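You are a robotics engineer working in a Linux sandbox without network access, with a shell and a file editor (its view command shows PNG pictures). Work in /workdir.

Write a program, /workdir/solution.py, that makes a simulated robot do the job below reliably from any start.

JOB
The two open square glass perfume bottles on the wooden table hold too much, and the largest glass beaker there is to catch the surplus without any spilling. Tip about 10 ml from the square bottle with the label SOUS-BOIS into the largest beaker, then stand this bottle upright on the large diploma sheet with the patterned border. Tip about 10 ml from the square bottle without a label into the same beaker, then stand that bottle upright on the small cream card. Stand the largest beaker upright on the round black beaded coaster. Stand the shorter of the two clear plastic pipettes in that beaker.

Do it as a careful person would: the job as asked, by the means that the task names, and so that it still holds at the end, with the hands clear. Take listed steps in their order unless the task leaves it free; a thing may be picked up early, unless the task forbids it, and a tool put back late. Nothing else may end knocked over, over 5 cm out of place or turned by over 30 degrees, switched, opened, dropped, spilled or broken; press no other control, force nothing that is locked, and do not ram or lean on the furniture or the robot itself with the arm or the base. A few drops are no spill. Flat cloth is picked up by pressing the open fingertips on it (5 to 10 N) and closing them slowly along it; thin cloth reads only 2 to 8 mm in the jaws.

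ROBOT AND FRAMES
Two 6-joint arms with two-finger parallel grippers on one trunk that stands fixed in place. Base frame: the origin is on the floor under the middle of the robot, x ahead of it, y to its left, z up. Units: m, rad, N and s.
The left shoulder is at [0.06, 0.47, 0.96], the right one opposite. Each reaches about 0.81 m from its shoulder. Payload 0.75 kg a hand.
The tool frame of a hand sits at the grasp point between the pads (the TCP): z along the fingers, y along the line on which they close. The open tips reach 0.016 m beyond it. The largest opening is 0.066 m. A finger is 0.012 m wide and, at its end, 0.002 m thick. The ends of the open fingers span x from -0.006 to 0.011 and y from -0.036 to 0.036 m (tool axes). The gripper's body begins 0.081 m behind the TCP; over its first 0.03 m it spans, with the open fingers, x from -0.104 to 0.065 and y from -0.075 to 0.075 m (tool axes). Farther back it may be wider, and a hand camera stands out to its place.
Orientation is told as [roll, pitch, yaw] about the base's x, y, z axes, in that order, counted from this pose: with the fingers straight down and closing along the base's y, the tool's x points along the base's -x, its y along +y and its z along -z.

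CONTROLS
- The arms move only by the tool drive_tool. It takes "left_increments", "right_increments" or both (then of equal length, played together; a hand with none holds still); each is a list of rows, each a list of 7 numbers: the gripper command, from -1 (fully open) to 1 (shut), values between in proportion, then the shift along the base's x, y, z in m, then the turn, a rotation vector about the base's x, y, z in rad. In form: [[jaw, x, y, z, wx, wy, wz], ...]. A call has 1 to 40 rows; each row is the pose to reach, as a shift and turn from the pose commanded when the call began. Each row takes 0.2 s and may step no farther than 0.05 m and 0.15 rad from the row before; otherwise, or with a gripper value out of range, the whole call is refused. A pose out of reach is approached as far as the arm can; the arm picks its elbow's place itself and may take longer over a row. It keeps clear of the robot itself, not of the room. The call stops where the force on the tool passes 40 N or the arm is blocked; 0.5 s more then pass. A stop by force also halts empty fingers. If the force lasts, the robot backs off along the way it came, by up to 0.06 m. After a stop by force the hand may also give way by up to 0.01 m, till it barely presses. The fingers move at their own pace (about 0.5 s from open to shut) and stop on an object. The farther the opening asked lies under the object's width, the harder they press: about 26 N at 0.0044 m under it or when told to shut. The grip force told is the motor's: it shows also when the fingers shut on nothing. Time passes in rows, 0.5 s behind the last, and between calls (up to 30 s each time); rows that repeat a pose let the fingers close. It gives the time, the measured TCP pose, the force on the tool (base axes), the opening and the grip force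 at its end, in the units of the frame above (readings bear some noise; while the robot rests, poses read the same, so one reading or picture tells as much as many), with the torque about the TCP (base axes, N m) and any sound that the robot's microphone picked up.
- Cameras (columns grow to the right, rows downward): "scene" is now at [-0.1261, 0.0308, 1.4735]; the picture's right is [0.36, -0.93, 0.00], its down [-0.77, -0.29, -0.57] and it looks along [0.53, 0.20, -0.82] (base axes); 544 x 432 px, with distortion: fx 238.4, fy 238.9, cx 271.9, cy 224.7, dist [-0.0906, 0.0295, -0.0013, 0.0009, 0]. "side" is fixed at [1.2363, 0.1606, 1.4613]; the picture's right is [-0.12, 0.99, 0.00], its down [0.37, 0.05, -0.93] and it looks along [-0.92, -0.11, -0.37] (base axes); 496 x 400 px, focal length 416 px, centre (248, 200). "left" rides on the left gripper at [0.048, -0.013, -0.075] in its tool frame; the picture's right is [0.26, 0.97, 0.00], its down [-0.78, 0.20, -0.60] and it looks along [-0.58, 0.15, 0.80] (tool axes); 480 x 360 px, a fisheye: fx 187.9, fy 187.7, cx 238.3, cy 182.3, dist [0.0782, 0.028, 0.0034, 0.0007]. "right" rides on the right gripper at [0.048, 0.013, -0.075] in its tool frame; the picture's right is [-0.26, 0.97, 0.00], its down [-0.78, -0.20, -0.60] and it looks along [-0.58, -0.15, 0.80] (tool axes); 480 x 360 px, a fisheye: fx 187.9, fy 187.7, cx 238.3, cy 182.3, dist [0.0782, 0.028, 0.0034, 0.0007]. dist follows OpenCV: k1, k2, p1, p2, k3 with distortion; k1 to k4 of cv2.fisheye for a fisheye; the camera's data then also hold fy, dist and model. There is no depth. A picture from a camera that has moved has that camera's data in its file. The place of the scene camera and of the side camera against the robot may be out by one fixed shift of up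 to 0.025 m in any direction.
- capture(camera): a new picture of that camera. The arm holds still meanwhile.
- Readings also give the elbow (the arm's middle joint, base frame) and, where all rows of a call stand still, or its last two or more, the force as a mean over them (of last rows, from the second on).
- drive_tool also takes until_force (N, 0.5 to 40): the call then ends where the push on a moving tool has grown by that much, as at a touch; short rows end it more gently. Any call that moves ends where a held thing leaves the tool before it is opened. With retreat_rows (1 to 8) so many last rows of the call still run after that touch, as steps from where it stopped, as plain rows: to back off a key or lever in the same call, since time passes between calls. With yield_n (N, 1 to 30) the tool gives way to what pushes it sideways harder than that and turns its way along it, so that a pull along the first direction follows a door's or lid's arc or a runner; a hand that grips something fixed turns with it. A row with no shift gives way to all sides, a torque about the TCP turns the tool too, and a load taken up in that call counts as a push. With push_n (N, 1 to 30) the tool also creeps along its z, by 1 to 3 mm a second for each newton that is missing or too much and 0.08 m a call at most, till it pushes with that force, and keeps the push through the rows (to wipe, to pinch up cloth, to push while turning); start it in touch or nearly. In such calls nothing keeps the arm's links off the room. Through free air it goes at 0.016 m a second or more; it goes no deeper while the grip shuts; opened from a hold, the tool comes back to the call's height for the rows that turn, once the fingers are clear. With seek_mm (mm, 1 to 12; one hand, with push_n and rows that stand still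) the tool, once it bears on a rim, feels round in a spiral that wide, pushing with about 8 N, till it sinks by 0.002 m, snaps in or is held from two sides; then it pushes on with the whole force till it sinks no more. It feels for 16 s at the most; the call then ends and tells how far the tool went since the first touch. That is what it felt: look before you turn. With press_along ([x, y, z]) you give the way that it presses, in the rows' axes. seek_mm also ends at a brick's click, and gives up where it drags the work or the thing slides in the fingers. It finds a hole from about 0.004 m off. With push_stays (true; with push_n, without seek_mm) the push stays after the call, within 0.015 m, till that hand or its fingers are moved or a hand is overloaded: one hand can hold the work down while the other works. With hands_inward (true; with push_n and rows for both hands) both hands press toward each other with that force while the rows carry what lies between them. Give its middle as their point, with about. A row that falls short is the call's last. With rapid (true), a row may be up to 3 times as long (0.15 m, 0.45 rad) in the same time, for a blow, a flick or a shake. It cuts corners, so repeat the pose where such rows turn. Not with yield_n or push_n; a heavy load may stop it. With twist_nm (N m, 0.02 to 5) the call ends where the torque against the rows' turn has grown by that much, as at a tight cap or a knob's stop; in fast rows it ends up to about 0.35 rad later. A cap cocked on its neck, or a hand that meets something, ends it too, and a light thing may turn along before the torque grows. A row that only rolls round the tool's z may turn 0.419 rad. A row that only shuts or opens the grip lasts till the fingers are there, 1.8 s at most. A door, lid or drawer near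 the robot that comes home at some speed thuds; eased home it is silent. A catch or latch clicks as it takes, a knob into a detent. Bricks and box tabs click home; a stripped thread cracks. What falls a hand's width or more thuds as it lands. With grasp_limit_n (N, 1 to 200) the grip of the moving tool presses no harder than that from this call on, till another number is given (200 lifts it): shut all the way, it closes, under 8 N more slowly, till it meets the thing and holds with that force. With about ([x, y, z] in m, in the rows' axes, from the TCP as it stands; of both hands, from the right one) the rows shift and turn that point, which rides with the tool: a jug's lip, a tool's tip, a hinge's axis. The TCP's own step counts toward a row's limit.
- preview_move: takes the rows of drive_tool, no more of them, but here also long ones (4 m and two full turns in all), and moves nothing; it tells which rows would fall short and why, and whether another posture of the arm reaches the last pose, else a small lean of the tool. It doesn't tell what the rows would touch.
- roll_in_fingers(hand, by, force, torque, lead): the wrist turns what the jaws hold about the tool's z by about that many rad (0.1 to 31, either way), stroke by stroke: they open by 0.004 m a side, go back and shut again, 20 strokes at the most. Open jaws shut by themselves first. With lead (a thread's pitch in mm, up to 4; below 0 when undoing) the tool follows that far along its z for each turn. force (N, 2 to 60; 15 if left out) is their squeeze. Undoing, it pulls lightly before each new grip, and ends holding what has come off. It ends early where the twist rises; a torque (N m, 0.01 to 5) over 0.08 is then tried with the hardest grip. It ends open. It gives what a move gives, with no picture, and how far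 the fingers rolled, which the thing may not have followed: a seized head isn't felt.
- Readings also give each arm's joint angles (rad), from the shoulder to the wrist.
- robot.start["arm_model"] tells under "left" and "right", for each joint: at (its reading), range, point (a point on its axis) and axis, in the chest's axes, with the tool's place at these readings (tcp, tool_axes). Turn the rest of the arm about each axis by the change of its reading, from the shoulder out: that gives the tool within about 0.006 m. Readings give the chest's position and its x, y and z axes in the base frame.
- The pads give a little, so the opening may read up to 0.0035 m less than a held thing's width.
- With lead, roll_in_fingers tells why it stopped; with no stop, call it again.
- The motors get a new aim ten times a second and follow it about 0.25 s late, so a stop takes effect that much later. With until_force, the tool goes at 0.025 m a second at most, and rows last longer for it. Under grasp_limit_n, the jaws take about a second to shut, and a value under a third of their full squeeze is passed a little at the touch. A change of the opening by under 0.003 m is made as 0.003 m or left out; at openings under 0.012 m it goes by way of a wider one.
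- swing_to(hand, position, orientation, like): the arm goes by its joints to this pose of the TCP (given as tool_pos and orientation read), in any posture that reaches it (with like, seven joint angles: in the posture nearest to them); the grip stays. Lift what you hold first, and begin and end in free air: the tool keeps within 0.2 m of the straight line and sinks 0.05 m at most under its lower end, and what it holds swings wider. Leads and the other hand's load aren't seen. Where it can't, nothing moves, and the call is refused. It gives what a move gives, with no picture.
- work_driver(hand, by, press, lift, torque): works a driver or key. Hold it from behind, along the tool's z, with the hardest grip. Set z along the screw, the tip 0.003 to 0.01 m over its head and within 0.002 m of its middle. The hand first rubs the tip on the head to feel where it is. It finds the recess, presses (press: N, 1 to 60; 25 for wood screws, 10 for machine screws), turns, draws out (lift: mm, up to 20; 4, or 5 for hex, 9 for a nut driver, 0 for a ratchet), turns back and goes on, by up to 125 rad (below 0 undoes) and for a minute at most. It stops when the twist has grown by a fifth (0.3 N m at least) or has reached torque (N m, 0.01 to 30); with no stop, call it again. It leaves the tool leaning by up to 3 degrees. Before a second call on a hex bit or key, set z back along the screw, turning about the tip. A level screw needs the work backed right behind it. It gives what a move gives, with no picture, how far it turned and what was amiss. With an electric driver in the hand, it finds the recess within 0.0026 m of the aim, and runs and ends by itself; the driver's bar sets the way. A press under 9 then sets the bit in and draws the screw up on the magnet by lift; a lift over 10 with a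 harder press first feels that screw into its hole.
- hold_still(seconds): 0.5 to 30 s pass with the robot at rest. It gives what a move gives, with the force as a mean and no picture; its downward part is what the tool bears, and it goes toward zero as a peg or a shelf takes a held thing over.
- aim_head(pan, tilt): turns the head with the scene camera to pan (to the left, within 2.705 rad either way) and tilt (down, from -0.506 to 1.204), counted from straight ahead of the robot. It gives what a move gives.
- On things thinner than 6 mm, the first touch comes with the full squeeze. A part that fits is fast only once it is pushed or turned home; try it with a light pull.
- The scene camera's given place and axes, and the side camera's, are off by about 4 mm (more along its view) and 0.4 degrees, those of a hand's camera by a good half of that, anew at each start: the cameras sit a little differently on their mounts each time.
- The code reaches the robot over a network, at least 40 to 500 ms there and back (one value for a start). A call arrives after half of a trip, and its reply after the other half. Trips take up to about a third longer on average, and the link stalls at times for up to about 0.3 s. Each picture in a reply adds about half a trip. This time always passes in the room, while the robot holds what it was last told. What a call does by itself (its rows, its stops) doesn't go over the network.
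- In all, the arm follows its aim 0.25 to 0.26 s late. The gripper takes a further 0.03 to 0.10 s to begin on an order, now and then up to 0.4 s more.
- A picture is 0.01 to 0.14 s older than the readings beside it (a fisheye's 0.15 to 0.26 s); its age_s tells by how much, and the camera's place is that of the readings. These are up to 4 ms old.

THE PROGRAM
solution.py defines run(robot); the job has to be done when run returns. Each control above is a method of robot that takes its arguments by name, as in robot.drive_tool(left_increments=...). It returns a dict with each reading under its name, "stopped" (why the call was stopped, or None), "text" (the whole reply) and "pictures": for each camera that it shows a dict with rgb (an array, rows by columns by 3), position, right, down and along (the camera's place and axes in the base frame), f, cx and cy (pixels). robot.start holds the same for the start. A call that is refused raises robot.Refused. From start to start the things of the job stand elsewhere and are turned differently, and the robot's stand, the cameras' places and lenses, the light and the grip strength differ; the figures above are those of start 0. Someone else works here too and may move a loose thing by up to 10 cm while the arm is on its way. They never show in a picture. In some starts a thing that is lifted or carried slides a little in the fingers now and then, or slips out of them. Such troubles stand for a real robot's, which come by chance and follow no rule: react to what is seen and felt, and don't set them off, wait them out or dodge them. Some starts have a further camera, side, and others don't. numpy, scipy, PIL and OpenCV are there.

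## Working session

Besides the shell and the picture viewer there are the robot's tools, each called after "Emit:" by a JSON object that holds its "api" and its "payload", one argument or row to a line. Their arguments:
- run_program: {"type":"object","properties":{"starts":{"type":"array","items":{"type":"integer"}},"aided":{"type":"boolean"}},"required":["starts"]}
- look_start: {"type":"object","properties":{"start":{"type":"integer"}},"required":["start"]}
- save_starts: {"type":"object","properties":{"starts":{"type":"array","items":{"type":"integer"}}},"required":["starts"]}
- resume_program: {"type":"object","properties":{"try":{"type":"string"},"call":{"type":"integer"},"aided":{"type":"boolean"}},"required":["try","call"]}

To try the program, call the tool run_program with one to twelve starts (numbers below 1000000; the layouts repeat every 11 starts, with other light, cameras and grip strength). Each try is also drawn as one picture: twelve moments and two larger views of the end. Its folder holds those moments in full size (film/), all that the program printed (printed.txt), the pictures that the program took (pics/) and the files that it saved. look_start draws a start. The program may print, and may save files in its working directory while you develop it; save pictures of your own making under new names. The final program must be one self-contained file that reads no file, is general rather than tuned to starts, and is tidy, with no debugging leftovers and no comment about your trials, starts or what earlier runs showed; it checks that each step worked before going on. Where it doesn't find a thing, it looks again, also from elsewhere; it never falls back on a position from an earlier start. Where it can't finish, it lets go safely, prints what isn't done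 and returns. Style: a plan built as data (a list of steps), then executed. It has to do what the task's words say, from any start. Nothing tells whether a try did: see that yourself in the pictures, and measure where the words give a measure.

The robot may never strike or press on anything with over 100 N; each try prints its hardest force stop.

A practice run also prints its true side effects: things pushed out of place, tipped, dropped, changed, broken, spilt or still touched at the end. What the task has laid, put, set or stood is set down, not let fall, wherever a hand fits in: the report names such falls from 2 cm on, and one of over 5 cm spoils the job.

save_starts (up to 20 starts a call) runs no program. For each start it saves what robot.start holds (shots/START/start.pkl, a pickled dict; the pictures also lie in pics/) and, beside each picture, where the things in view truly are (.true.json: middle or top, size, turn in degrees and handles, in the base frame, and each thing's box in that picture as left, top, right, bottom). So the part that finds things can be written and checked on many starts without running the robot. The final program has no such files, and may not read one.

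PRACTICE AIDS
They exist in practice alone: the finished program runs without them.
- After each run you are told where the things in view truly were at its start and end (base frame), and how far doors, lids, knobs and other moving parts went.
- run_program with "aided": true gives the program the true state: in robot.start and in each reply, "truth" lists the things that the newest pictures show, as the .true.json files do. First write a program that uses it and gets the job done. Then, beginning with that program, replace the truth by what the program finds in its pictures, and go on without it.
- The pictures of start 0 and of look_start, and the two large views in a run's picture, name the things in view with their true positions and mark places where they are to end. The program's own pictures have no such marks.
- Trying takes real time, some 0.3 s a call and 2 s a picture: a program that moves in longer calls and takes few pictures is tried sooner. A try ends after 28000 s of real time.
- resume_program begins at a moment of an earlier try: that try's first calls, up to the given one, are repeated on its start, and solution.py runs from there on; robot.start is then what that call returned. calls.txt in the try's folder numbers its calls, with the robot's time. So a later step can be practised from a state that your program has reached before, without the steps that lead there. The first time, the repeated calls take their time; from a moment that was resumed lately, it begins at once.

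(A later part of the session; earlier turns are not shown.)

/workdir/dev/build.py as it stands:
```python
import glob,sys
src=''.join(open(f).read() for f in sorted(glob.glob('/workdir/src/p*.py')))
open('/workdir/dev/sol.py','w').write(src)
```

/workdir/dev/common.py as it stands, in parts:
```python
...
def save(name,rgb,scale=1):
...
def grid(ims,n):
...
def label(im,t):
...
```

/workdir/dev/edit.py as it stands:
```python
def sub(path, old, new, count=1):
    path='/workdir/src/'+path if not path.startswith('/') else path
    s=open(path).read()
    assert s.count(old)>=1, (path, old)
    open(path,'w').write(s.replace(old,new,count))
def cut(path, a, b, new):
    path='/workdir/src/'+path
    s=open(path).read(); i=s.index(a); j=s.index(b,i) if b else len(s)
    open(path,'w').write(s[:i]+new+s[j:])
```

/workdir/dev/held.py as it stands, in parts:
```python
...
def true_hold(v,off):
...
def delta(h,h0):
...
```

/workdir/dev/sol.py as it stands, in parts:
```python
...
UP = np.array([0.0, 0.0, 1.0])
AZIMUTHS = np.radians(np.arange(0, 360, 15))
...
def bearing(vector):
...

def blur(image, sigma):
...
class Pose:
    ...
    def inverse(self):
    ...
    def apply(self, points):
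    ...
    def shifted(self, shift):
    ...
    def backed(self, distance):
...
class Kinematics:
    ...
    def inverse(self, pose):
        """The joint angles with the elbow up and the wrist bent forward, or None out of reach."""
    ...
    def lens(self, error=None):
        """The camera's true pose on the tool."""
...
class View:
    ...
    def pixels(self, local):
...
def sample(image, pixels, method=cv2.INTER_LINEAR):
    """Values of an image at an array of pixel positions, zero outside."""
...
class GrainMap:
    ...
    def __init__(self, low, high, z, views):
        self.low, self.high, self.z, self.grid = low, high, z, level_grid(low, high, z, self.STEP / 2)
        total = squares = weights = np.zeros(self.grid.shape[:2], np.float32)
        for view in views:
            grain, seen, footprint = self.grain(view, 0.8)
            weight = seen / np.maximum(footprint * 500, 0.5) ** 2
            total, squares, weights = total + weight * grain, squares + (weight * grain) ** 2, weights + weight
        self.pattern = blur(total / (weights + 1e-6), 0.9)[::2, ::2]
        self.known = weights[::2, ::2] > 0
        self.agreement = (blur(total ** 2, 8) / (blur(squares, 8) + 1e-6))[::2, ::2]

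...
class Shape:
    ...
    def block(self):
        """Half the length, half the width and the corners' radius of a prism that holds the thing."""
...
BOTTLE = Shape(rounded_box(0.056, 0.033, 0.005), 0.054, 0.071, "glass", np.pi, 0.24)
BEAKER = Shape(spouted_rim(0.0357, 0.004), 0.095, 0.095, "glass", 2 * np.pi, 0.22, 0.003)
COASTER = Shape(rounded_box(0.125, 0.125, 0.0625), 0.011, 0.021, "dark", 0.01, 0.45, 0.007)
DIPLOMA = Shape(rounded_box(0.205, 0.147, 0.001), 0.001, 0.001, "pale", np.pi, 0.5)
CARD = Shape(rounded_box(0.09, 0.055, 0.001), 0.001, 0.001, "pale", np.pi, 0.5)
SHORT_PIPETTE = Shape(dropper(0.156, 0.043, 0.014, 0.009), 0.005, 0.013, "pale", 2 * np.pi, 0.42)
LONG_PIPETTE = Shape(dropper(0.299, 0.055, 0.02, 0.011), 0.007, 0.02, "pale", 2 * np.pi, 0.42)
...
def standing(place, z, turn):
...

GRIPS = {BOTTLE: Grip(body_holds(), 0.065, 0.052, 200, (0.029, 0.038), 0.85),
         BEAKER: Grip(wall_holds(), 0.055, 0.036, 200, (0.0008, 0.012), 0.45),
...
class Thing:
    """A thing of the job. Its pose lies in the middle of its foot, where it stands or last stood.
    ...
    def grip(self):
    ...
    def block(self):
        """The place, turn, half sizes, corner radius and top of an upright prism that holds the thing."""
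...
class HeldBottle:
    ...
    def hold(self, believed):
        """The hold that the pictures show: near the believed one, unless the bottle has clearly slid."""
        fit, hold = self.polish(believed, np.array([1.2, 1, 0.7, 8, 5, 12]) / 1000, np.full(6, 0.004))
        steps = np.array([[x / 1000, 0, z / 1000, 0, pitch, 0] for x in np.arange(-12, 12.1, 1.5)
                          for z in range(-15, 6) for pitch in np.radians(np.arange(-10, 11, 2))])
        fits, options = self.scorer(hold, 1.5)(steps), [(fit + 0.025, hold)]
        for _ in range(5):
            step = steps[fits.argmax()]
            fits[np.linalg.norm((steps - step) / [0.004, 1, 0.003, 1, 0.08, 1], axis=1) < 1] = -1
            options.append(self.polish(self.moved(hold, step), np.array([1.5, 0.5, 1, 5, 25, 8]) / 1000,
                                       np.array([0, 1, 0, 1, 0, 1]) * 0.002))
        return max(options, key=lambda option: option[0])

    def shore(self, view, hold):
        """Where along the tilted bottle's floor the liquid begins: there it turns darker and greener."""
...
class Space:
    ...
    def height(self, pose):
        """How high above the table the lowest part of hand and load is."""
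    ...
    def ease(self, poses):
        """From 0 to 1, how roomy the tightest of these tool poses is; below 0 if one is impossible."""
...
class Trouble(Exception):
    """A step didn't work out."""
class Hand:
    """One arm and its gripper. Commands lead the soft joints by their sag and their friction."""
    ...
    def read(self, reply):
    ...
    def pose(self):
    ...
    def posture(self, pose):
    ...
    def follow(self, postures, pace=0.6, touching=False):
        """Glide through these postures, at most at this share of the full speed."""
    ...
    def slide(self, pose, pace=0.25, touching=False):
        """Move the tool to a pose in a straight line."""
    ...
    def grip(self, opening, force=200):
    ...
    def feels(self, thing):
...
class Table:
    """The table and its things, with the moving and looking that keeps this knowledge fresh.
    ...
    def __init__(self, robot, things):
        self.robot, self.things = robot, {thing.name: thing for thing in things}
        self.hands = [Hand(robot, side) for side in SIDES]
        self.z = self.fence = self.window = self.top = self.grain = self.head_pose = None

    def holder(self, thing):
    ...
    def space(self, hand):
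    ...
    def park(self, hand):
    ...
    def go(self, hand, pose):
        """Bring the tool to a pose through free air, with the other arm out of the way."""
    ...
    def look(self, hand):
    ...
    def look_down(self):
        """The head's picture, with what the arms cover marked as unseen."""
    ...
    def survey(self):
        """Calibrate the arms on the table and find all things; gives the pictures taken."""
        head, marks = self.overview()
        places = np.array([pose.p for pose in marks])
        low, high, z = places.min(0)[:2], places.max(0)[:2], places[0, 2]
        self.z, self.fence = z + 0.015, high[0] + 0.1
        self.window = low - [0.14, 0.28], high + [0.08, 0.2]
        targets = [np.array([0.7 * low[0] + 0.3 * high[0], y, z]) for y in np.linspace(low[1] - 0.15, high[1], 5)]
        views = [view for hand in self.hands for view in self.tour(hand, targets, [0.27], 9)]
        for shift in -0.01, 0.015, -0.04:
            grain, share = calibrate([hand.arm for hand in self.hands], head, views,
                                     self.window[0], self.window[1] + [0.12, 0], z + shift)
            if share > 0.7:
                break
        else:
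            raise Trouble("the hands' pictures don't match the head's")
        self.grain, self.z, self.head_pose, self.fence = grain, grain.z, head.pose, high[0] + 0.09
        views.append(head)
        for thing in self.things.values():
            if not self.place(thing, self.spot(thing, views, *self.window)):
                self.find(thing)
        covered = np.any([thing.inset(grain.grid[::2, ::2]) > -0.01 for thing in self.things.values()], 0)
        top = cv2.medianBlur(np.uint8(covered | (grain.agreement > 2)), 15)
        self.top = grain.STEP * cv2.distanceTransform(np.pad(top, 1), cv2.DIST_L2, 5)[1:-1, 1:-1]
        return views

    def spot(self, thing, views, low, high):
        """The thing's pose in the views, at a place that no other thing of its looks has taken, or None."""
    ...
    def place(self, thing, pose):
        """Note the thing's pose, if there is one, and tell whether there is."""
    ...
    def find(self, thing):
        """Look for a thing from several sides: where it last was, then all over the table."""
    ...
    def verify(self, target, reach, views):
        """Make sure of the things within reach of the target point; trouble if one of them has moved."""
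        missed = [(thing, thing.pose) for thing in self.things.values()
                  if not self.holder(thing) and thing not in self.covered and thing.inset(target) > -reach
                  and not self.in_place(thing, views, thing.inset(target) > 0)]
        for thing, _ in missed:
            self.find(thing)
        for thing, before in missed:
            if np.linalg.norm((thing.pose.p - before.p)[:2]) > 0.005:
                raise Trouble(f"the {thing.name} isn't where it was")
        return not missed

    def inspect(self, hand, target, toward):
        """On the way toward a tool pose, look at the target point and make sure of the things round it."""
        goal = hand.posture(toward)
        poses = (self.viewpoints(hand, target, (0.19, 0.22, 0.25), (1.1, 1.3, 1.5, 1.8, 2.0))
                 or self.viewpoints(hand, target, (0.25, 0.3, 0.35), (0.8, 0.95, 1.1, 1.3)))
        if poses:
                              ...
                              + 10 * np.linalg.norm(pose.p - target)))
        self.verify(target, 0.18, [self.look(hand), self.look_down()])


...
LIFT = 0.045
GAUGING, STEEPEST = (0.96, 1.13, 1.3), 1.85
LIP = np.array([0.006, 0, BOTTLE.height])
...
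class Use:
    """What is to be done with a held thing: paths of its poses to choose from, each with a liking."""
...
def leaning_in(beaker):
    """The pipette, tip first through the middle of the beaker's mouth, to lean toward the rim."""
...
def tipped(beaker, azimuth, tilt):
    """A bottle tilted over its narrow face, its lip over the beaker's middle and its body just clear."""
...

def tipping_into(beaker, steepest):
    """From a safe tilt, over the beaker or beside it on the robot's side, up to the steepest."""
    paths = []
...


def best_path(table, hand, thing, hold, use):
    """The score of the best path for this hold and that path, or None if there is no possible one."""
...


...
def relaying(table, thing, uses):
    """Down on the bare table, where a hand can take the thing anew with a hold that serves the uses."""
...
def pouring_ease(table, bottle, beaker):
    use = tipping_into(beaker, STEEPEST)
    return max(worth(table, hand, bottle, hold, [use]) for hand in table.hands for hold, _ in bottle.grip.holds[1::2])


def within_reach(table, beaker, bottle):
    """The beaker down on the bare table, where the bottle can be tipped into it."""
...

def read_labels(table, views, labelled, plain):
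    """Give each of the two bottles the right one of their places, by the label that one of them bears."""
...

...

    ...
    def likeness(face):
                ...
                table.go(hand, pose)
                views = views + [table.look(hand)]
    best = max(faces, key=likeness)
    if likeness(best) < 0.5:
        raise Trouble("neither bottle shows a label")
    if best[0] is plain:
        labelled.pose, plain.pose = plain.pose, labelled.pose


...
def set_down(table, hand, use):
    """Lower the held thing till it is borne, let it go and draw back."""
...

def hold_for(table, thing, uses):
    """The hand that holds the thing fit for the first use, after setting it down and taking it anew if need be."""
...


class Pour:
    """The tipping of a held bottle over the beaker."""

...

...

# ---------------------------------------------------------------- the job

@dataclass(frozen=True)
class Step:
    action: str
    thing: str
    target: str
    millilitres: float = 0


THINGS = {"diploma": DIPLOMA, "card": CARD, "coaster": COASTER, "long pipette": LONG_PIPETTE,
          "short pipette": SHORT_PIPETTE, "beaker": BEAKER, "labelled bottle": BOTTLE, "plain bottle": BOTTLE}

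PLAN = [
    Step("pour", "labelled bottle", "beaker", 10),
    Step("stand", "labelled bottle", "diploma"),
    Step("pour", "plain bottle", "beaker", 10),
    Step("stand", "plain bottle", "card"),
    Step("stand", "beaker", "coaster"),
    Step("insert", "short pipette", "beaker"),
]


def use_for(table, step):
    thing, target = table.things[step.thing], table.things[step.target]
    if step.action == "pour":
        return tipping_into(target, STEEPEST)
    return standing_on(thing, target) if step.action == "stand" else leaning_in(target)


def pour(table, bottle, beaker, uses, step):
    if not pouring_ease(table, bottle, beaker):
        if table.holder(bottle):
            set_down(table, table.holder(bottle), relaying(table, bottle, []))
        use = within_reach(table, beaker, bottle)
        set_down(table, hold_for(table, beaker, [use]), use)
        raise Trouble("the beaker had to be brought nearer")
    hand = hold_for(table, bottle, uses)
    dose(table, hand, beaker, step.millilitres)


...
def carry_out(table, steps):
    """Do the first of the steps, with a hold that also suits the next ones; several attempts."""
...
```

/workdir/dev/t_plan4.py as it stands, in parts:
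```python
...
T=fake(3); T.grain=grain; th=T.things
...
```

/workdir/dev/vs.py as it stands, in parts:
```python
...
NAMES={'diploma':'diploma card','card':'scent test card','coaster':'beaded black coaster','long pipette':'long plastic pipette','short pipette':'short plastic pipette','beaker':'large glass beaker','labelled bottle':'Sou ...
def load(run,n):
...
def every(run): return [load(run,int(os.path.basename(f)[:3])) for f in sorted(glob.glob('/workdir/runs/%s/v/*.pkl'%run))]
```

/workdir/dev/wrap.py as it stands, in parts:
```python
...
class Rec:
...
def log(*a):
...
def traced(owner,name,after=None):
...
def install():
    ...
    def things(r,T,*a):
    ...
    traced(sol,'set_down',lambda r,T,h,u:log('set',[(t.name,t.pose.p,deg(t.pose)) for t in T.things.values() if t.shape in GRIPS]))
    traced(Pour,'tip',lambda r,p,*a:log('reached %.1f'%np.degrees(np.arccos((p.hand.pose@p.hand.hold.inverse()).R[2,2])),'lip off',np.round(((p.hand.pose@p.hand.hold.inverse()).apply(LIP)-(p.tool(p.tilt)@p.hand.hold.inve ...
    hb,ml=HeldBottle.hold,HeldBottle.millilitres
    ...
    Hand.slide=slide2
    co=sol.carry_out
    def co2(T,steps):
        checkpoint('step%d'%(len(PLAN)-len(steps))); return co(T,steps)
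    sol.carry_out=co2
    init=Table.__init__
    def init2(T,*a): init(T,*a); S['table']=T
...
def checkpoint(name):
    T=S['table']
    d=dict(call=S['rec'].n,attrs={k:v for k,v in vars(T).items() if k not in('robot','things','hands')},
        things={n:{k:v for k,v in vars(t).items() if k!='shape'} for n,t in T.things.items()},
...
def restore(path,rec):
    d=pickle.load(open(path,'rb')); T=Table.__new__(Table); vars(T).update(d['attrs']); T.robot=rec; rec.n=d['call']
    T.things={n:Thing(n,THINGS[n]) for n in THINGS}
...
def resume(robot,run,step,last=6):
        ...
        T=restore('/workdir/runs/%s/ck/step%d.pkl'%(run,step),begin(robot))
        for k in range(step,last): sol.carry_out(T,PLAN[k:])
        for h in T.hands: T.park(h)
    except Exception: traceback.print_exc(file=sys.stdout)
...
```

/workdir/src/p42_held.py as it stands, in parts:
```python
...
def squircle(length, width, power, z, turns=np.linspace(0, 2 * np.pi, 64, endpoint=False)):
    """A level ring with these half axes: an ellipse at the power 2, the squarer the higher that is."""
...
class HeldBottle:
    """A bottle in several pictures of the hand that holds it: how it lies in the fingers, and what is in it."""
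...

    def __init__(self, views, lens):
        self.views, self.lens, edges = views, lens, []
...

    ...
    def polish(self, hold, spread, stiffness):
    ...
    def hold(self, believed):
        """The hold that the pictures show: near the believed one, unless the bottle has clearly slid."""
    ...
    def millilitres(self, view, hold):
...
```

View /workdir/view/a.png

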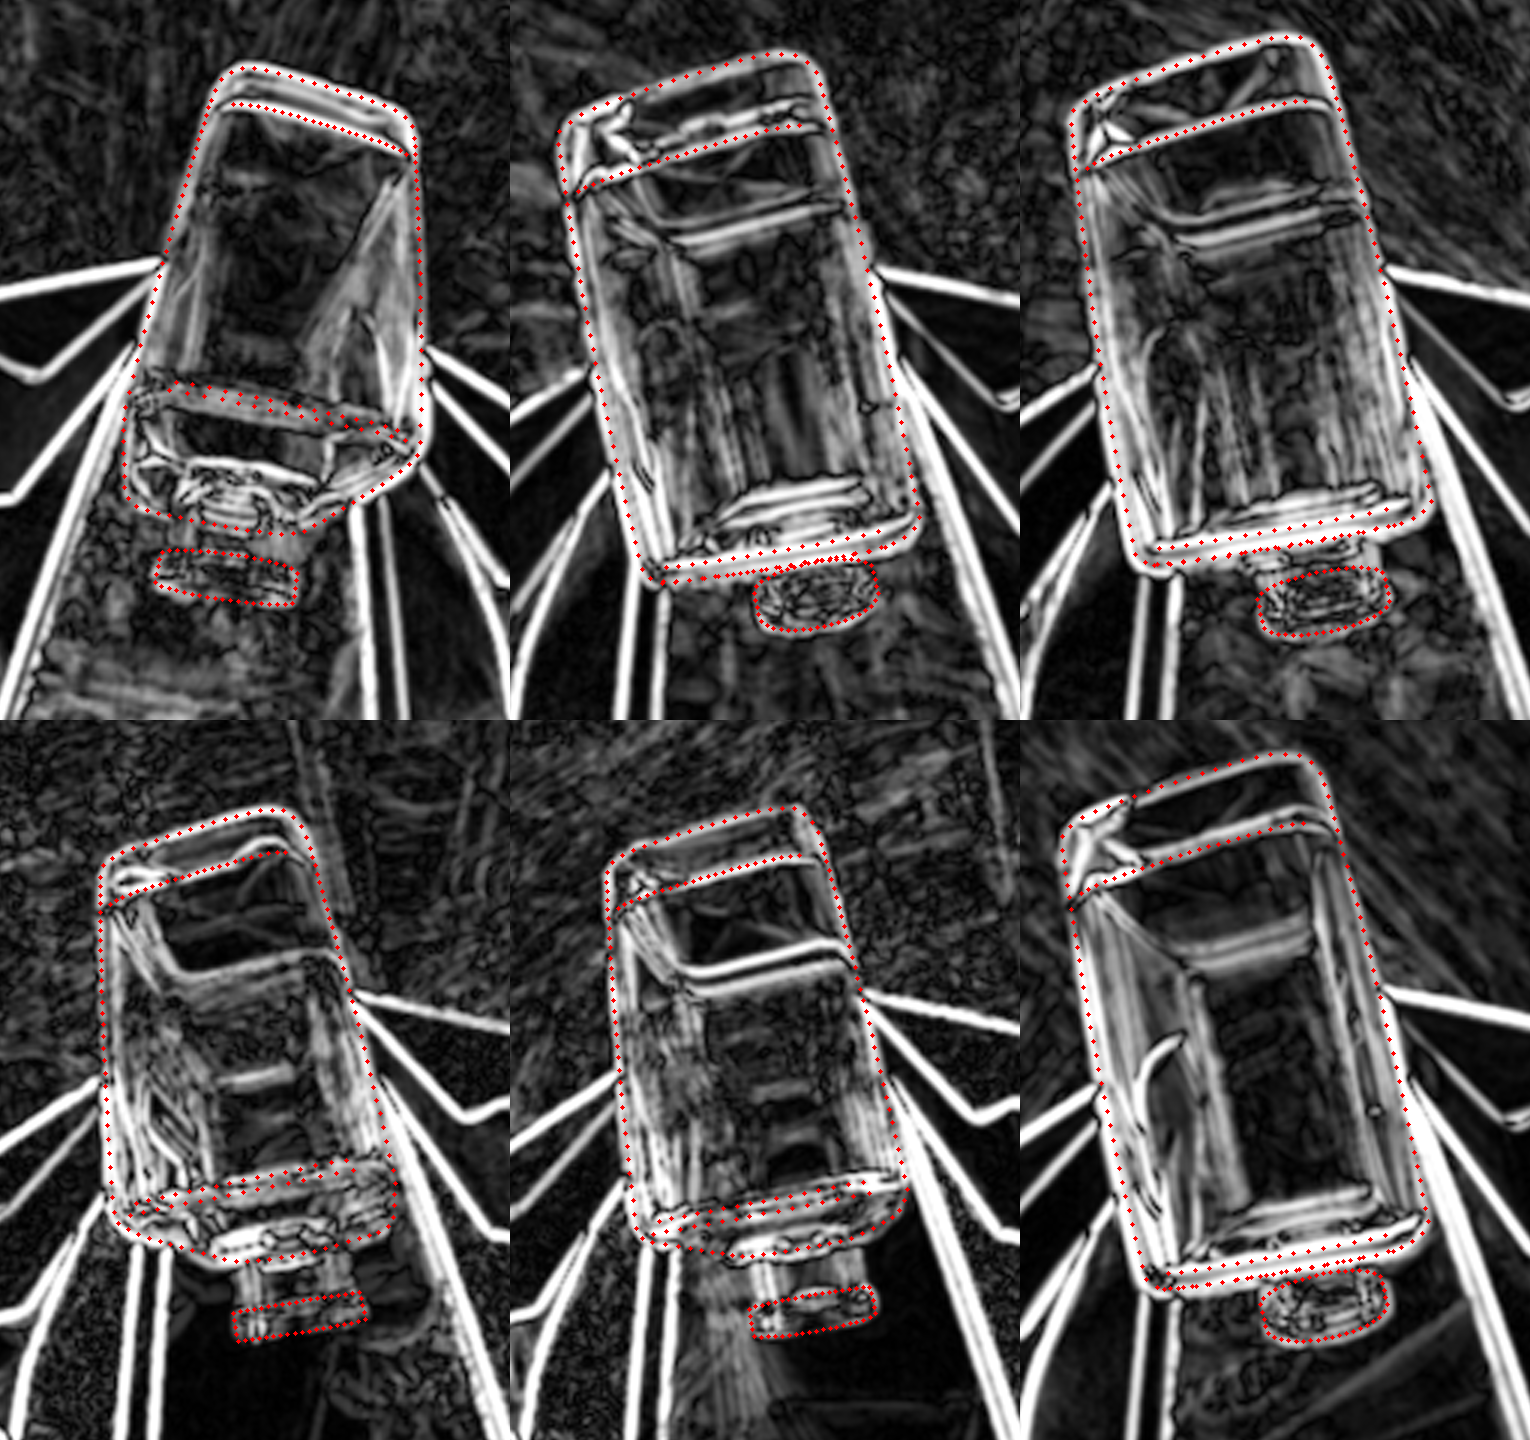

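```bash
cd /workdir/dev; python - <<'E'
from edit import *
cut('p42_held.py','    BODY = ','    def __init__','''    BODY = np.concatenate([squircle(0.0285 - inset, 0.0172 - inset, 7, z)
                           for inset, z in ((0.0007, 0), (0, 0.0007), (0, 0.0546), (0.001, 0.0556))]
                          + [squircle(0.009, 0.009, 2, 0.0588)])
    COLLAR = np.concatenate([squircle(0.0096, 0.0096, 2, z) for z in (0.0669, 0.071)])
    CREASES = [squircle(0.0285 - inset, 0.0172 - inset, 7, z, np.pi + np.linspace(-0.43, 0.43, count))
               for inset, z, count in ((0.0005, FLOOR, 24), (0.001, 0.0537, 20), (0, 0.0552, 10))]

''')
E
python build.py; cat > t_held5.py <<'E'
from vs import *
from held import true_hold,delta
import time,sys
def triples(run):
    V=[v for v in every(run) if v.d.get('load') and 'bottle' in v.d['load']]; G=[]
    for v in V:
        key=(v.d['load'],v.tag[:-2] if v.tag.startswith('gauge ') else v.tag)
        if G and G[-1][0]==key and G[-1][1][-1].n==v.n-1 and (len(G[-1][1])<3 or v.tag!='gauge'): G[-1][1].append(v)
        else: G.append((key,[v]))
    return G
if __name__=='__main__':
  for run in sys.argv[1:]:
    first={}; last={}; off={}
    for (b,tag),V in triples(run):
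        v=V[0]; V=V[:3]
        if b not in off: B=v.d['tool']@v.d['hold'].inverse(); off[b]=np.array(v.d['truth'][NAMES[b]]['centre'])-B.apply([0,0,0.0355]); first[b]=v.d['hold']
        if 'tour' in tag or 'inspect' in tag or 'pouring' in tag: continue
        v.d['hold']=first[b]
        H=HeldBottle(V,v.d['lens']); h0=last.get(b,first[b]); f,h=H.hold(h0); f0,_=H.polish(h0, np.array([1.2, 1, 0.7, 8, 5, 12]) / 1000, np.full(6, 0.004))
        if len(V)>1: last[b]=h
        d,tilt=true_hold(v,off[b]); B=v.d['tool']@h.inverse()
        print(run[-1],b[:5],tag.ljust(11),'%.2f %.2f'%(f,f0),np.round(delta(h,first[b]),1),'true',np.round(d*1000),'tilt %.1f true %d'%(np.degrees(np.arccos(B.R[2,2])),tilt),np.round([H.millilitres(w,h) for w in V],1) if tag in('tip','gauge') else '')
E
OMP_NUM_THREADS=1 OPENBLAS_NUM_THREADS=1 python t_held5.py 008_start0 008_start2 008_start3 009_start3
```

```text
0 label gauge 0     0.51 0.46 [ 0.1  0.8  0.1  0.6  1.6 -1.1] true [0. 0. 0.] tilt 1.6 true 0 
0 label tip         0.56 0.54 [-0.1  0.6  0.7  0.4  1.4 -1.5] true [-1.  1. -1.] tilt 61.0 true 60 [32.6]
0 label gauge 80.0  0.53 0.50 [ 0.2  0.7  0.1  0.6  1.5 -1.1] true [-0. -0. -0.] tilt 1.6 true 3 
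0 label tip         0.56 0.53 [ 0.   0.6  0.5  0.2  1.4 -1.4] true [-2.  1. -0.] tilt 61.0 true 59 [32.5]
0 label gauge 88.0  0.53 0.51 [ 0.3  0.6  0.   0.5  1.5 -1.1] true [-0. -0. -0.] tilt 1.3 true 2 
0 label tip         0.55 0.52 [ 0.1  0.5  0.6  0.3  1.3 -1.2] true [-1.  0. -1.] tilt 61.2 true 60 [32.4]
0 label gauge 95.7  0.53 0.50 [ 0.4  0.6  0.   0.5  1.4 -1.2] true [-0. -0. -0.] tilt 1.3 true 3 
0 plain gauge 0     0.51 0.47 [ 1.5  0.9 -0.  -0.1  2.3 -0.5] true [0. 0. 0.] tilt 2.1 true 1 
0 plain tip         0.57 0.55 [ 1.2  0.7  0.6 -0.3  2.2 -0.9] true [0. 1. 1.] tilt 62.8 true 61 [37.1]
0 plain gauge 80.2  0.55 0.52 [ 1.6  0.8 -0.1  0.   2.3 -0.7] true [-0.  0. -0.] tilt 0.9 true 3 
0 plain tip         0.56 0.53 [ 1.3  0.6  0.7 -0.3  2.2 -1. ] true [0. 1. 0.] tilt 62.0 true 60 [37.]
0 plain gauge 87.6  0.51 0.49 [ 1.8  0.8 -0.1  0.1  2.3 -0.6] true [ 1. -0.  0.] tilt 1.1 true 2 
0 plain tip         0.54 0.52 [ 1.6  0.6  0.5 -0.1  2.3 -0.7] true [-0.  1.  1.] tilt 62.3 true 60 [35.5]
0 plain gauge 96.1  0.51 0.49 [ 1.9  0.8 -0.2  0.1  2.3 -0.5] true [ 1.  0. -0.] tilt 1.0 true 2 
2 label gauge 0     0.48 0.45 [ 1.3 -1.3  0.3 -0.1  0.   0.2] true [0. 0. 0.] tilt 0.2 true 0 
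2 label tip         0.47 0.45 [ 1.4 -1.4  0.3 -0.1  0.2 -0.3] true [2. 4. 1.] tilt 60.1 true 60 [31.7]
2 label gauge 80.2  0.47 0.22 [ 1.7 -1.2 -6.4 -0.4 -0.5  0.4] true [-0.  0. -6.] tilt 1.0 true 1 
2 label tip         0.52 0.30 [  4.4  -1.1 -10.   -0.2  -3.5   0.3] true [ 5.  3. -6.] tilt 56.7 true 56 [32.]
2 label gauge 88.2  0.50 0.23 [  4.5  -1.2 -10.   -0.4  -3.3   0.2] true [  3.  -0. -10.] tilt 3.5 true 4 
2 label tip         0.51 0.21 [  8.2  -1.2 -14.3  -0.4  -7.4  -0.2] true [  8.   4. -14.] tilt 52.9 true 52 [32.4]
2 label gauge 95.8  0.56 0.24 [  8.2  -1.4 -14.3  -0.5  -7.5  -0.1] true [  6.  -1. -14.] tilt 7.5 true 8 
2 plain gauge 0     0.48 0.44 [ 2.8 -1.2  0.6  0.1  0.9  0.2] true [0. 0. 0.] tilt 1.2 true 1 
2 plain tip         0.50 0.47 [ 2.4 -1.1  0.7  0.2  0.9  0. ] true [5. 4. 2.] tilt 60.5 true 60 [41.]
2 plain gauge 79.9  0.51 0.48 [ 2.8 -1.2  0.5  0.   0.9  0. ] true [ 1.  0. -0.] tilt 0.8 true 1 
2 plain tip         0.53 0.24 [12.9 -0.9 -5.6 -0.2 -3.9 -0.6] true [ 4.  4. -7.] tilt 56.7 true 59 [6.3]
2 plain gauge 88.1  0.46 0.16 [ 4.2 -1.2 -6.1 -0.4 -0.9  0. ] true [ 2.  0. -7.] tilt 1.2 true 1 
2 plain tip         0.46 0.29 [ 7.6 -1.  -9.3 -0.1 -3.9  0. ] true [  8.   4. -10.] tilt 56.2 true 56 [34.9]
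2 plain gauge 96.1  0.39 0.17 [  7.6  -1.2 -13.9  -0.1  -3.3  -0.1] true [  5.   0. -10.] tilt 3.3 true 4 
3 label gauge 0     0.68 0.66 [-0.1 -1.5  0.2  0.2  0.   0.6] true [0. 0. 0.] tilt 0.9 true 1 
3 label tip         0.66 0.64 [-0.2 -1.3  0.2  0.3  0.   0.8] true [1. 1. 1.] tilt 60.2 true 60 [32.2]
3 label gauge 80.3  0.69 0.67 [-0.1 -1.4  0.1  0.3  0.   0.7] true [-1.  0. -0.] tilt 0.7 true 1 
3 label tip         0.67 0.64 [-0.1 -1.2  0.2  0.3 -0.1  0.8] true [0. 0. 0.] tilt 60.2 true 60 [32.9]
3 label gauge 88.0  0.69 0.66 [-0.  -1.3  0.   0.3  0.1  0.8] true [-1. -0. -0.] tilt 0.1 true 0 
3 label tip         0.66 0.63 [ 1.  -0.9 -1.6  0.3  4.5  0.8] true [0. 1. 0.] tilt 64.1 true 60 [31.3]
3 label gauge 96.2  0.68 0.65 [-0.2 -1.2 -0.1  0.3  0.1  0.8] true [-0. -0. -0.] tilt 0.5 true 0 
3 plain gauge 0     0.64 0.61 [-1.2 -1.3 -0.1  0.1 -0.2  0.2] true [0. 0. 0.] tilt 1.0 true 1 
3 plain tip         0.61 0.57 [11.6 -1.5  0.5  0.4  2.8  0.6] true [1. 0. 1.] tilt 63.2 true 60 [33.]
3 plain gauge 80.4  0.65 0.62 [-1.2 -1.3 -0.1  0.1 -0.4  0.1] true [ 0.  0. -1.] tilt 0.4 true 0 
3 plain tip         0.65 0.63 [-0.9 -1.2 -0.2 -0.  -0.4 -0. ] true [ 0. -1. -0.] tilt 59.6 true 60 [32.]
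3 plain gauge 88.3  0.66 0.63 [-1.3 -1.3 -0.2  0.1 -0.6  0.1] true [ 1.  1. -1.] tilt 0.9 true 0 
3 plain tip         0.62 0.60 [-1.2 -1.1 -0.3  0.  -0.6  0.1] true [0. 1. 1.] tilt 59.4 true 60 [32.4]
3 plain gauge 96.2  0.66 0.63 [-1.2 -1.2 -0.2  0.  -0.7 -0.1] true [-0.  1. -1.] tilt 0.4 true 0 
3 label gauge       0.63 0.61 [ 0.  -1.5 -0.2 -0.2 -0.1  0.5] true [-0. -1. -0.] tilt 54.4 true 55 [32.1 32.1  6.9]
3 label gauge       0.64 0.62 [-0.1 -1.3 -0.2 -0.4 -0.2  0.6] true [ 0. -1.  0.] tilt 73.9 true 74 [ 6.5 33.3 31.6]
3 label gauge       0.64 0.62 [-0.  -1.3 -0.2 -0.4 -0.3  0.8] true [-0. -1.  0.] tilt 73.8 true 74 [ 6.5 31.  29.1]
3 label gauge       0.65 0.62 [ 0.1 -1.3 -0.1 -0.4 -0.4  0.8] true [ 0. -1. -0.] tilt 73.8 true 74 [21.6 15.3 28.3]
3 label gauge       0.64 0.62 [-0.1 -1.2 -0.1 -0.3 -0.5  0.9] true [ 0. -1. -0.] tilt 73.7 true 74 [ 6.7 30.4 28.3]
3 label gauge       0.65 0.63 [-0.  -1.1 -0.1 -0.2 -0.6  1. ] true [ 0. -0.  0.] tilt 73.7 true 74 [ 6.7 26.6 26. ]
3 label gauge       0.66 0.63 [ 0.  -1.1 -0.1 -0.1 -0.7  1.1] true [ 1. -1. -0.] tilt 73.8 true 74 [ 7.  23.7 22.3]
3 label gauge       0.65 0.62 [ 0.1 -1.1 -0.1 -0.1 -0.8  1.1] true [-0. -1. -0.] tilt 73.5 true 74 [20.2 20.6 18.4]
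3 label gauge       0.65 0.63 [ 0.2 -1.1 -0.  -0.  -0.8  1. ] true [ 1. -1. -0.] tilt 73.2 true 74 [16.4 17.2 15.1]
```

```bash
cd /workdir/dev; cat > t_strip.py <<'E'
from t_held5 import *
def strip(v,h,lens):
    x,y=np.mgrid[-0.032:0.03:0.00025,0.016:-0.016:-0.00025]
    im=sample(v.rgb,v.pixels((h@lens).inverse().apply(np.stack([x,y,np.full_like(x,0.0095)],-1))),cv2.INTER_CUBIC)
    c=np.log(np.float32(im)+8); g=blur(c[...,1]-0.6*c[...,0]-0.4*c[...,2],1.5)
    im=np.uint8(np.clip((im-im.mean())*1.8+128,0,255))
    for z in range(-30,30,10): im[int((z+32)*4),:8]=(255,0,0)
    return im,np.uint8(np.clip((g-np.median(g))*2500+128,0,255))
if __name__=='__main__':
  ims=[];gs=[];h=None
  for (b,tag),V in triples(sys.argv[1]):
    if tag!='gauge': continue
    H=HeldBottle(V,V[0].d['lens']); f,h=H.hold(h or V[0].d['hold'])
    for v in V:
        a,g=strip(v,h,H.lens); r=int((H.shore(v,h)+0.032)*4000); a[r,-20:]=(255,0,255)
        ims.append(label(a,'%d %.0f'%(v.n,np.degrees(np.arccos((v.d['tool']@h.inverse()).R[2,2]))))); gs.append(g)
  idx=[0,1,2,9,10,11,12,13,14,15,16,17,18,19,20,21,22,23,24,25,26,3,4,5]
  ims=[ims[i] for i in idx]; gs=[gs[i] for i in idx]
  save('a',grid(ims[:12]+gs[:12]+ims[12:]+gs[12:],12))
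E
OMP_NUM_THREADS=1 python t_strip.py 009_start3
```

```text
(no output)
```

View /workdir/view/a.png

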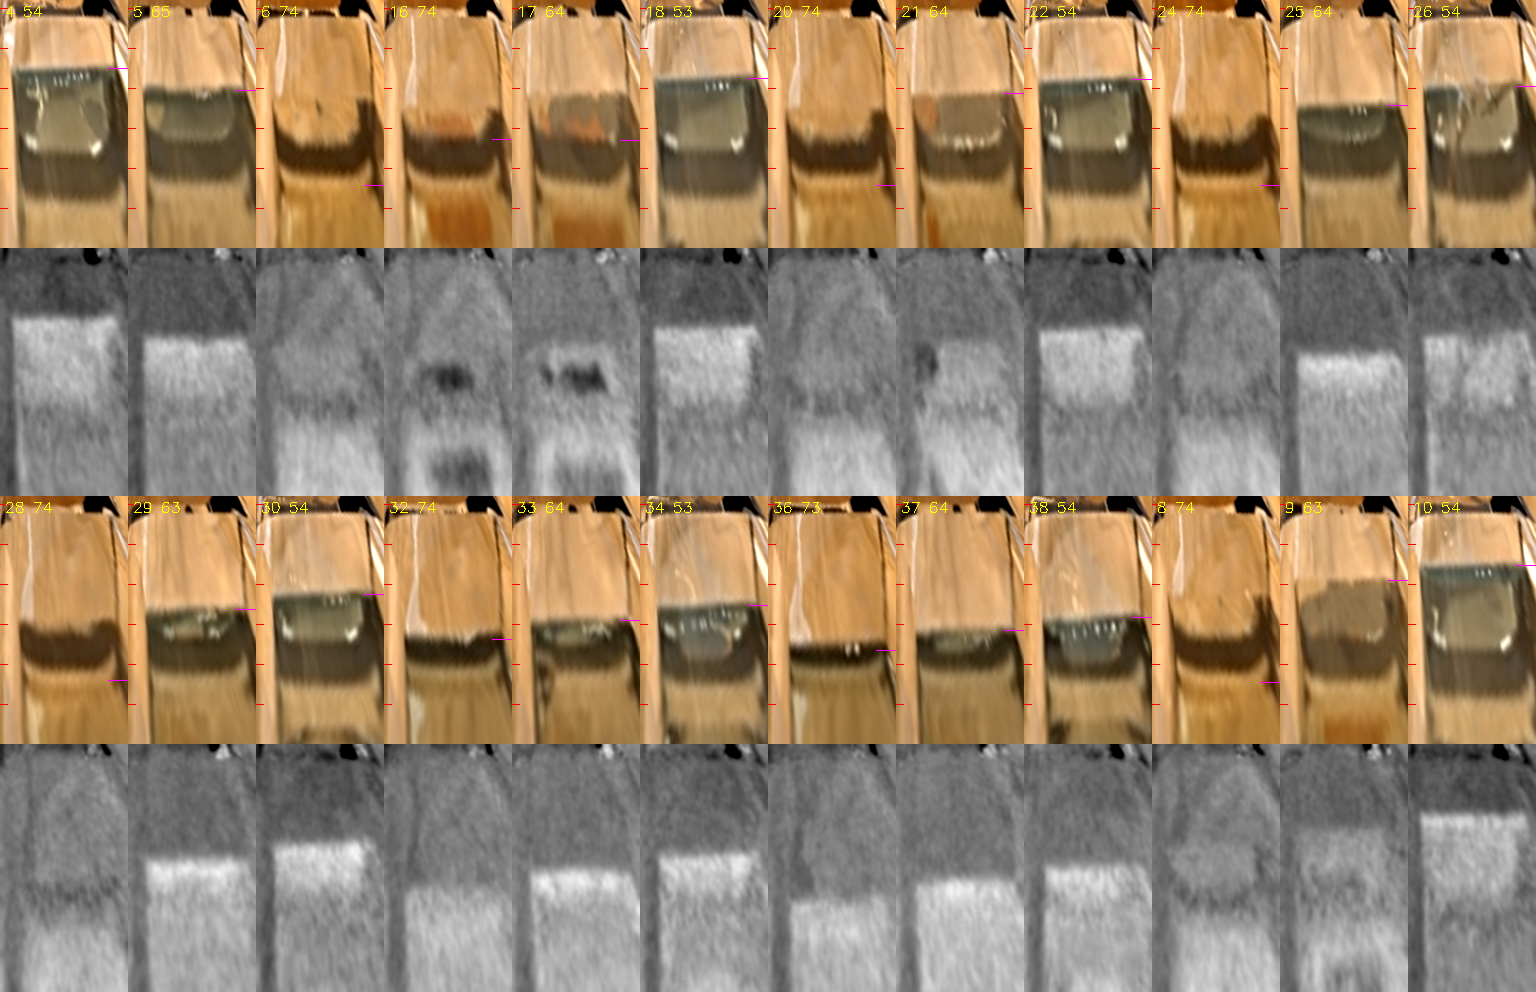

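```bash
cd /workdir/dev; python - <<'E'
from edit import *
sub('p42_held.py','[(fit + 0.025, hold)]','[(fit + 0.08, hold)]')
sub('p40_things.py','(0.029, 0.038), 0.85)','(0.029, 0.038), 1.05)')
sub('p70_ways.py','GAUGING, STEEPEST = (0.96, 1.13, 1.3), 1.85','GAUGING, STEEPEST = np.radians([51, 56, 61]), 1.88')
cut('p70_ways.py','def tipping_into(','def best_path(','''def tipping_into(beaker):
    return Use([([tipped(beaker, azimuth, tilt) for tilt in np.linspace(GAUGING[0], STEEPEST, 4)], 0)
                for azimuth in AZIMUTHS], lets_go=False)


''')
sub('p70_ways.py','tipping_into(beaker, STEEPEST)','tipping_into(beaker)')
sub('p60_bench.py','''                  if not self.holder(thing) and thing not in self.covered and thing.inset(target) > -reach
''','''                  if not self.holder(thing) and thing.inset(target) > -reach * (thing not in self.covered)
''')
sub('p60_bench.py','''        self.z = self.fence = self.window = self.top = self.grain = self.head_pose = None''','''        self.z = self.fence = self.window = self.top = self.grain = self.head_pose = None
        self.views = []''')
sub('p60_bench.py','''"""Calibrate the arms on the table and find all things; gives the pictures taken."""''','''"""Calibrate the arms on the table and find all things."""''')
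sub('p60_bench.py','''        views.append(head)
        for thing in self.things.values():
            if not self.place(thing, self.spot(thing, views, *self.window)):
                self.find(thing)
''','''        self.views = views + [head]
        missed = [thing for thing in self.things.values()
                  if not self.place(thing, self.spot(thing, self.views, *self.window))]
        for thing in missed:
            self.find(thing)
''')
sub('p60_bench.py','''[1:-1, 1:-1]
        return views
''','''[1:-1, 1:-1]
''')
sub('p60_bench.py','''        self.verify(target, 0.18, [self.look(hand), self.look_down()])''','''        views = [self.look(hand), self.look_down()]
        self.verify(target, 0.18, views)
        return views''')
sub('p80_skills.py','def read_labels(table, views, labelled, plain):','def read_labels(table, labelled, plain):')
sub('p80_skills.py','for view in views\n','for view in table.views\n')
sub('p80_skills.py','views = views + [table.look(hand)]','table.views.append(table.look(hand))')
sub('p80_skills.py','''    if likeness(best) < 0.5:
        raise''','''    if likeness(best) < 0.5:
        table.find(labelled)
        table.find(plain)
        raise''')
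cut('p80_skills.py','class Pour:',None,'''def tilt_leaving(millilitres):
    """The tilt at which a bottle runs dry with this much left in it."""
    return np.radians(95 + (29.3 - millilitres) / 0.89)


class Pour:
    """The tipping of a held bottle over the beaker."""

    def __init__(self, table, hand, beaker):
        self.table, self.hand, self.beaker = table, hand, beaker
        _, path = best_path(table, hand, hand.load, hand.hold, tipping_into(beaker))
        self.azimuth, self.mouth = bearing(path[0].R[:, 1]) - np.pi / 2, beaker.pose.p + BEAKER.level * UP

    def tool(self, tilt):
        return tipped(self.beaker, self.azimuth, tilt) @ self.hand.hold

    def arrive(self):
        self.table.inspect(self.hand, self.mouth, self.tool(GAUGING[0]))
        self.table.go(self.hand, self.tool(GAUGING[0]))

    def sweep(self, tilt, pace=0.5):
        now = np.arccos((self.hand.pose @ self.hand.hold.inverse()).R[2, 2])
        self.hand.follow([self.hand.posture(self.tool(angle)) for angle in np.linspace(now, tilt, 9)[1:]], pace)

    def gauge(self):
        """Read anew how the bottle is held, see that the beaker is under it, and give the ml that it holds."""
        views = []
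        for tilt in GAUGING:
            self.sweep(tilt)
            views.append(self.table.look(self.hand))
        bottle = HeldBottle(views, self.hand.arm.lens())
        _, self.hand.hold = bottle.hold(self.hand.hold)
        self.views = views
        return np.median([bottle.millilitres(view, self.hand.hold) for view in views])

    def tip(self, tilt):
        """Tilt the bottle this far, let it run dry there and right it again."""
        if self.table.space(self.hand).ease([self.tool(angle) for angle in np.linspace(GAUGING[-1], tilt, 5)]) <= -1:
            raise Trouble(f"the {self.hand.load.name} can't be tipped that far")
        if not self.table.verify(self.mouth, 0, self.views + [self.table.look_down()]):
            raise Trouble("the beaker had to be looked for")
        try:
            self.sweep(tilt, 0.3)
            self.hand.wait(3)
        finally:
            self.sweep(GAUGING[0], 0.6)

    def dose(self, millilitres):
        """Pour till the bottle holds this much less than at first, erring on the low side and topping up."""
        bottle, left, bias = self.hand.load, self.gauge(), 0.4
        bottle.filled = bottle.filled or left
        wanted = bottle.filled - millilitres
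        for _ in range(4):
            if left < wanted + 1.1:
                return
            hold = self.hand.hold
            self.tip(min(tilt_leaving(wanted + bias), STEEPEST + 0.05))
            left = self.gauge()
            if np.linalg.norm(self.hand.hold.p - hold.p) < 0.003:
                bias -= 0.8 * min(left - wanted, 4)
        if left > wanted + 2:
            raise Trouble(f"too little has come out of the {bottle.name}")
''')
open('/workdir/src/p90_run.py','w').write('''

# ---------------------------------------------------------------- the job

@dataclass(frozen=True)
class Step:
    action: str
    thing: str = "table"
    target: str = ""
    millilitres: float = 0


THINGS = {"diploma": DIPLOMA, "card": CARD, "coaster": COASTER, "long pipette": LONG_PIPETTE,
          "short pipette": SHORT_PIPETTE, "beaker": BEAKER, "labelled bottle": BOTTLE, "plain bottle": BOTTLE}

PLAN = [
    Step("survey"),
    Step("tell apart", "labelled bottle", "plain bottle"),
    Step("pour", "labelled bottle", "beaker", millilitres=10),
    Step("stand", "labelled bottle", "diploma"),
    Step("pour", "plain bottle", "beaker", millilitres=10),
    Step("stand", "plain bottle", "card"),
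    Step("stand", "beaker", "coaster"),
    Step("insert", "short pipette", "beaker"),
]

USES = {"pour": lambda thing, target: tipping_into(target), "stand": standing_on,
        "insert": lambda thing, target: leaning_in(target)}


def parties(table, step):
    return table.things[step.thing], table.things[step.target]


def uses_in(table, steps):
    """What the first step and the later ones do with the first step's thing."""
    return [USES[step.action](*parties(table, step)) for step in steps if step.thing == steps[0].thing]


def survey(table, steps):
    table.survey()


def tell_apart(table, steps):
    read_labels(table, *parties(table, steps[0]))


def pour(table, steps):
    bottle, beaker = parties(table, steps[0])
    if not pouring_ease(table, bottle, beaker):
        put_away(table, bottle)
        use = within_reach(table, beaker, bottle)
        set_down(table, hold_for(table, beaker, [use]), use)
    tipping = Pour(table, hold_for(table, bottle, uses_in(table, steps)), beaker)
    tipping.arrive()
    tipping.dose(steps[0].millilitres)


def stand(table, steps):
    thing, support = parties(table, steps[0])
    if table.holder(thing) or support.inset(thing.pose.p) < min(support.shape.block()[1] - 0.012, 0.045):
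        uses = uses_in(table, steps)
        hand = hold_for(table, thing, uses)
        set_down(table, hand, uses[0])
        table.inspect(hand, thing.pose.p + thing.shape.level * UP, hand.pose)


def insert(table, steps):
    pipette, beaker = parties(table, steps[0])
    uses = uses_in(table, steps)
    hand = hold_for(table, pipette, uses)
    set_down(table, hand, uses[0])
    del table.things[pipette.name]
    table.inspect(hand, beaker.pose.p + 0.12 * UP, hand.pose)


ACTIONS = {"survey": survey, "tell apart": tell_apart, "pour": pour, "stand": stand, "insert": insert}


def recover(table):
    """After trouble: note what has left the fingers, and lift the hands off the table."""
    for hand in table.hands:
        hand.wait(0.5)
        if hand.load and not hand.feels(hand.load):
            hand.load.pose = standing((hand.pose @ hand.hold.inverse()).p, table.z, bearing(hand.load.pose.R[:, 0]))
            hand.load = None
        if not hand.load and hand.opening == 0:
            hand.grip(0.052)
        if table.z and table.space(hand).height(hand.pose) < 0.03:
            hand.slide(hand.pose.shifted(LIFT * UP) if hand.load else hand.pose.backed(0.055))


def attempt(table, action, *arguments, attempts=7):
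    """Do the action, if need be several times over, and tell whether it has worked."""
    for count in range(attempts):
        try:
            if count:
                recover(table)
            action(table, *arguments)
            return True
        except (Trouble, table.robot.Refused) as trouble:
            print(f"Setback: {trouble}.")
    return False


def withdraw(table):
    """Put down whatever is still held, and take the hands away."""
    for thing in table.things.values():
        put_away(table, thing)
    for hand in table.hands:
        table.park(hand)


def run(robot):
    table = Table(robot, [Thing(name, shape) for name, shape in THINGS.items()])
    steps = list(PLAN)
    while steps and attempt(table, ACTIONS[steps[0].action], steps):
        steps.pop(0)
    attempt(table, withdraw, attempts=3)
    for step in steps:
        print("Not done:", step.action, step.thing, "->", step.target)
''')
sub('p80_skills.py','def hold_for(','''def put_away(table, thing):
    """If the thing is held, set it down on the bare table."""
    if table.holder(thing):
        set_down(table, table.holder(thing), relaying(table, thing, []))


def hold_for(''')
s=open('wrap.py').read()
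s=s.replace("""    co=sol.carry_out
    def co2(T,steps):
        checkpoint('step%d'%(len(PLAN)-len(steps))); return co(T,steps)
    sol.carry_out=co2
""","""    co=sol.attempt
    def co2(T,action,*a,**k):
        if a and len(a[0])<len(PLAN): checkpoint('step%d'%(len(PLAN)-len(a[0])-2)); log('STEP',a[0][0])
        return co(T,action,*a,**k)
    sol.attempt=co2
    dose=Pour.dose; gauge=Pour.gauge
    def gauge2(p):
        r=gauge(p); log('GAUGE %.1f'%r,p.hand.load.name,'poured %.1f'%((p.hand.load.filled or r)-r)); return r
    Pour.gauge=gauge2
    wait=Hand.wait
    def wait2(h,s):
        wait(h,s)
        if h.load and s>1: log('reached %.1f'%np.degrees(np.arccos((h.pose@h.hold.inverse()).R[2,2])))
    Hand.wait=wait2
""")
i=s.index("    traced(Pour,'tip'"); j=s.index("    hb,ml=")
s=s[:i]+"    traced(Pour,'tip')\n"+s[j:]
s=s.replace("""        for k in range(step,last): sol.carry_out(T,PLAN[k:])
        for h in T.hands: T.park(h)""","""        for k in range(step+2,last+2):
            if not sol.attempt(T,sol.ACTIONS[PLAN[k].action],PLAN[k:]): break
        sol.attempt(T,sol.withdraw)""")
s=s.replace("for k,v in vars(T).items() if k not in('robot','things','hands')","for k,v in vars(T).items() if k not in('robot','things','hands','views')")
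s=s.replace("T.robot=rec; rec.n=d['call']","T.robot=rec; rec.n=d['call']; T.views=[]")
open('wrap.py','w').write(s)
E
python build.py; cat t_plan4.py; grep -n "def travel" -A10 sol.py | head -5
```

```text
from fake import *
import time
T0,z,arms,V,L,grain=pickle.load(open('/workdir/runs/007_start3/survey.pkl','rb'))
T=fake(3); T.grain=grain; th=T.things
T.top=cv2.medianBlur(np.uint8(np.any([t.inset(grain.grid[::2,::2])>-0.01 for t in th.values()],0)|(grain.agreement>2)),15)
t0=time.time(); P=bare_places(T,th['A']); print(len(P),time.time()-t0)
im=cv2.applyColorMap(np.uint8(np.clip(grain.agreement*20+T.top*100,0,255)),cv2.COLORMAP_VIRIDIS)[...,::-1].copy()
for p in P: cv2.circle(im,(int((p[1]-grain.low[1])/0.002),int((p[0]-grain.low[0])/0.002)),2,(255,0,0),-1)
save('a',im,2.5)
t0=time.time(); U=relaying(T,th['A'],[standing_on(th['A'],th['diploma'])]); print(len(U.paths),time.time()-t0)
for hold,_ in th['A'].grip.holds:
    b=best_path(T,T.hands[1],th['A'],hold,U); print(b and (b[0],b[1][1].p),time.time()-t0)
t0=time.time(); U=within_reach(T,th['beaker'],th['A']); print(len(U.paths),time.time()-t0)
990:    def travel(self, hand, posture):
991-        space = self.space(hand)
992-        route = space.route(hand.joints, posture, CRUISE) or space.route(hand.joints, posture, 0)
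993-        if route is None:
994-            raise Trouble(f"there is no way for the {hand.side} arm")
```

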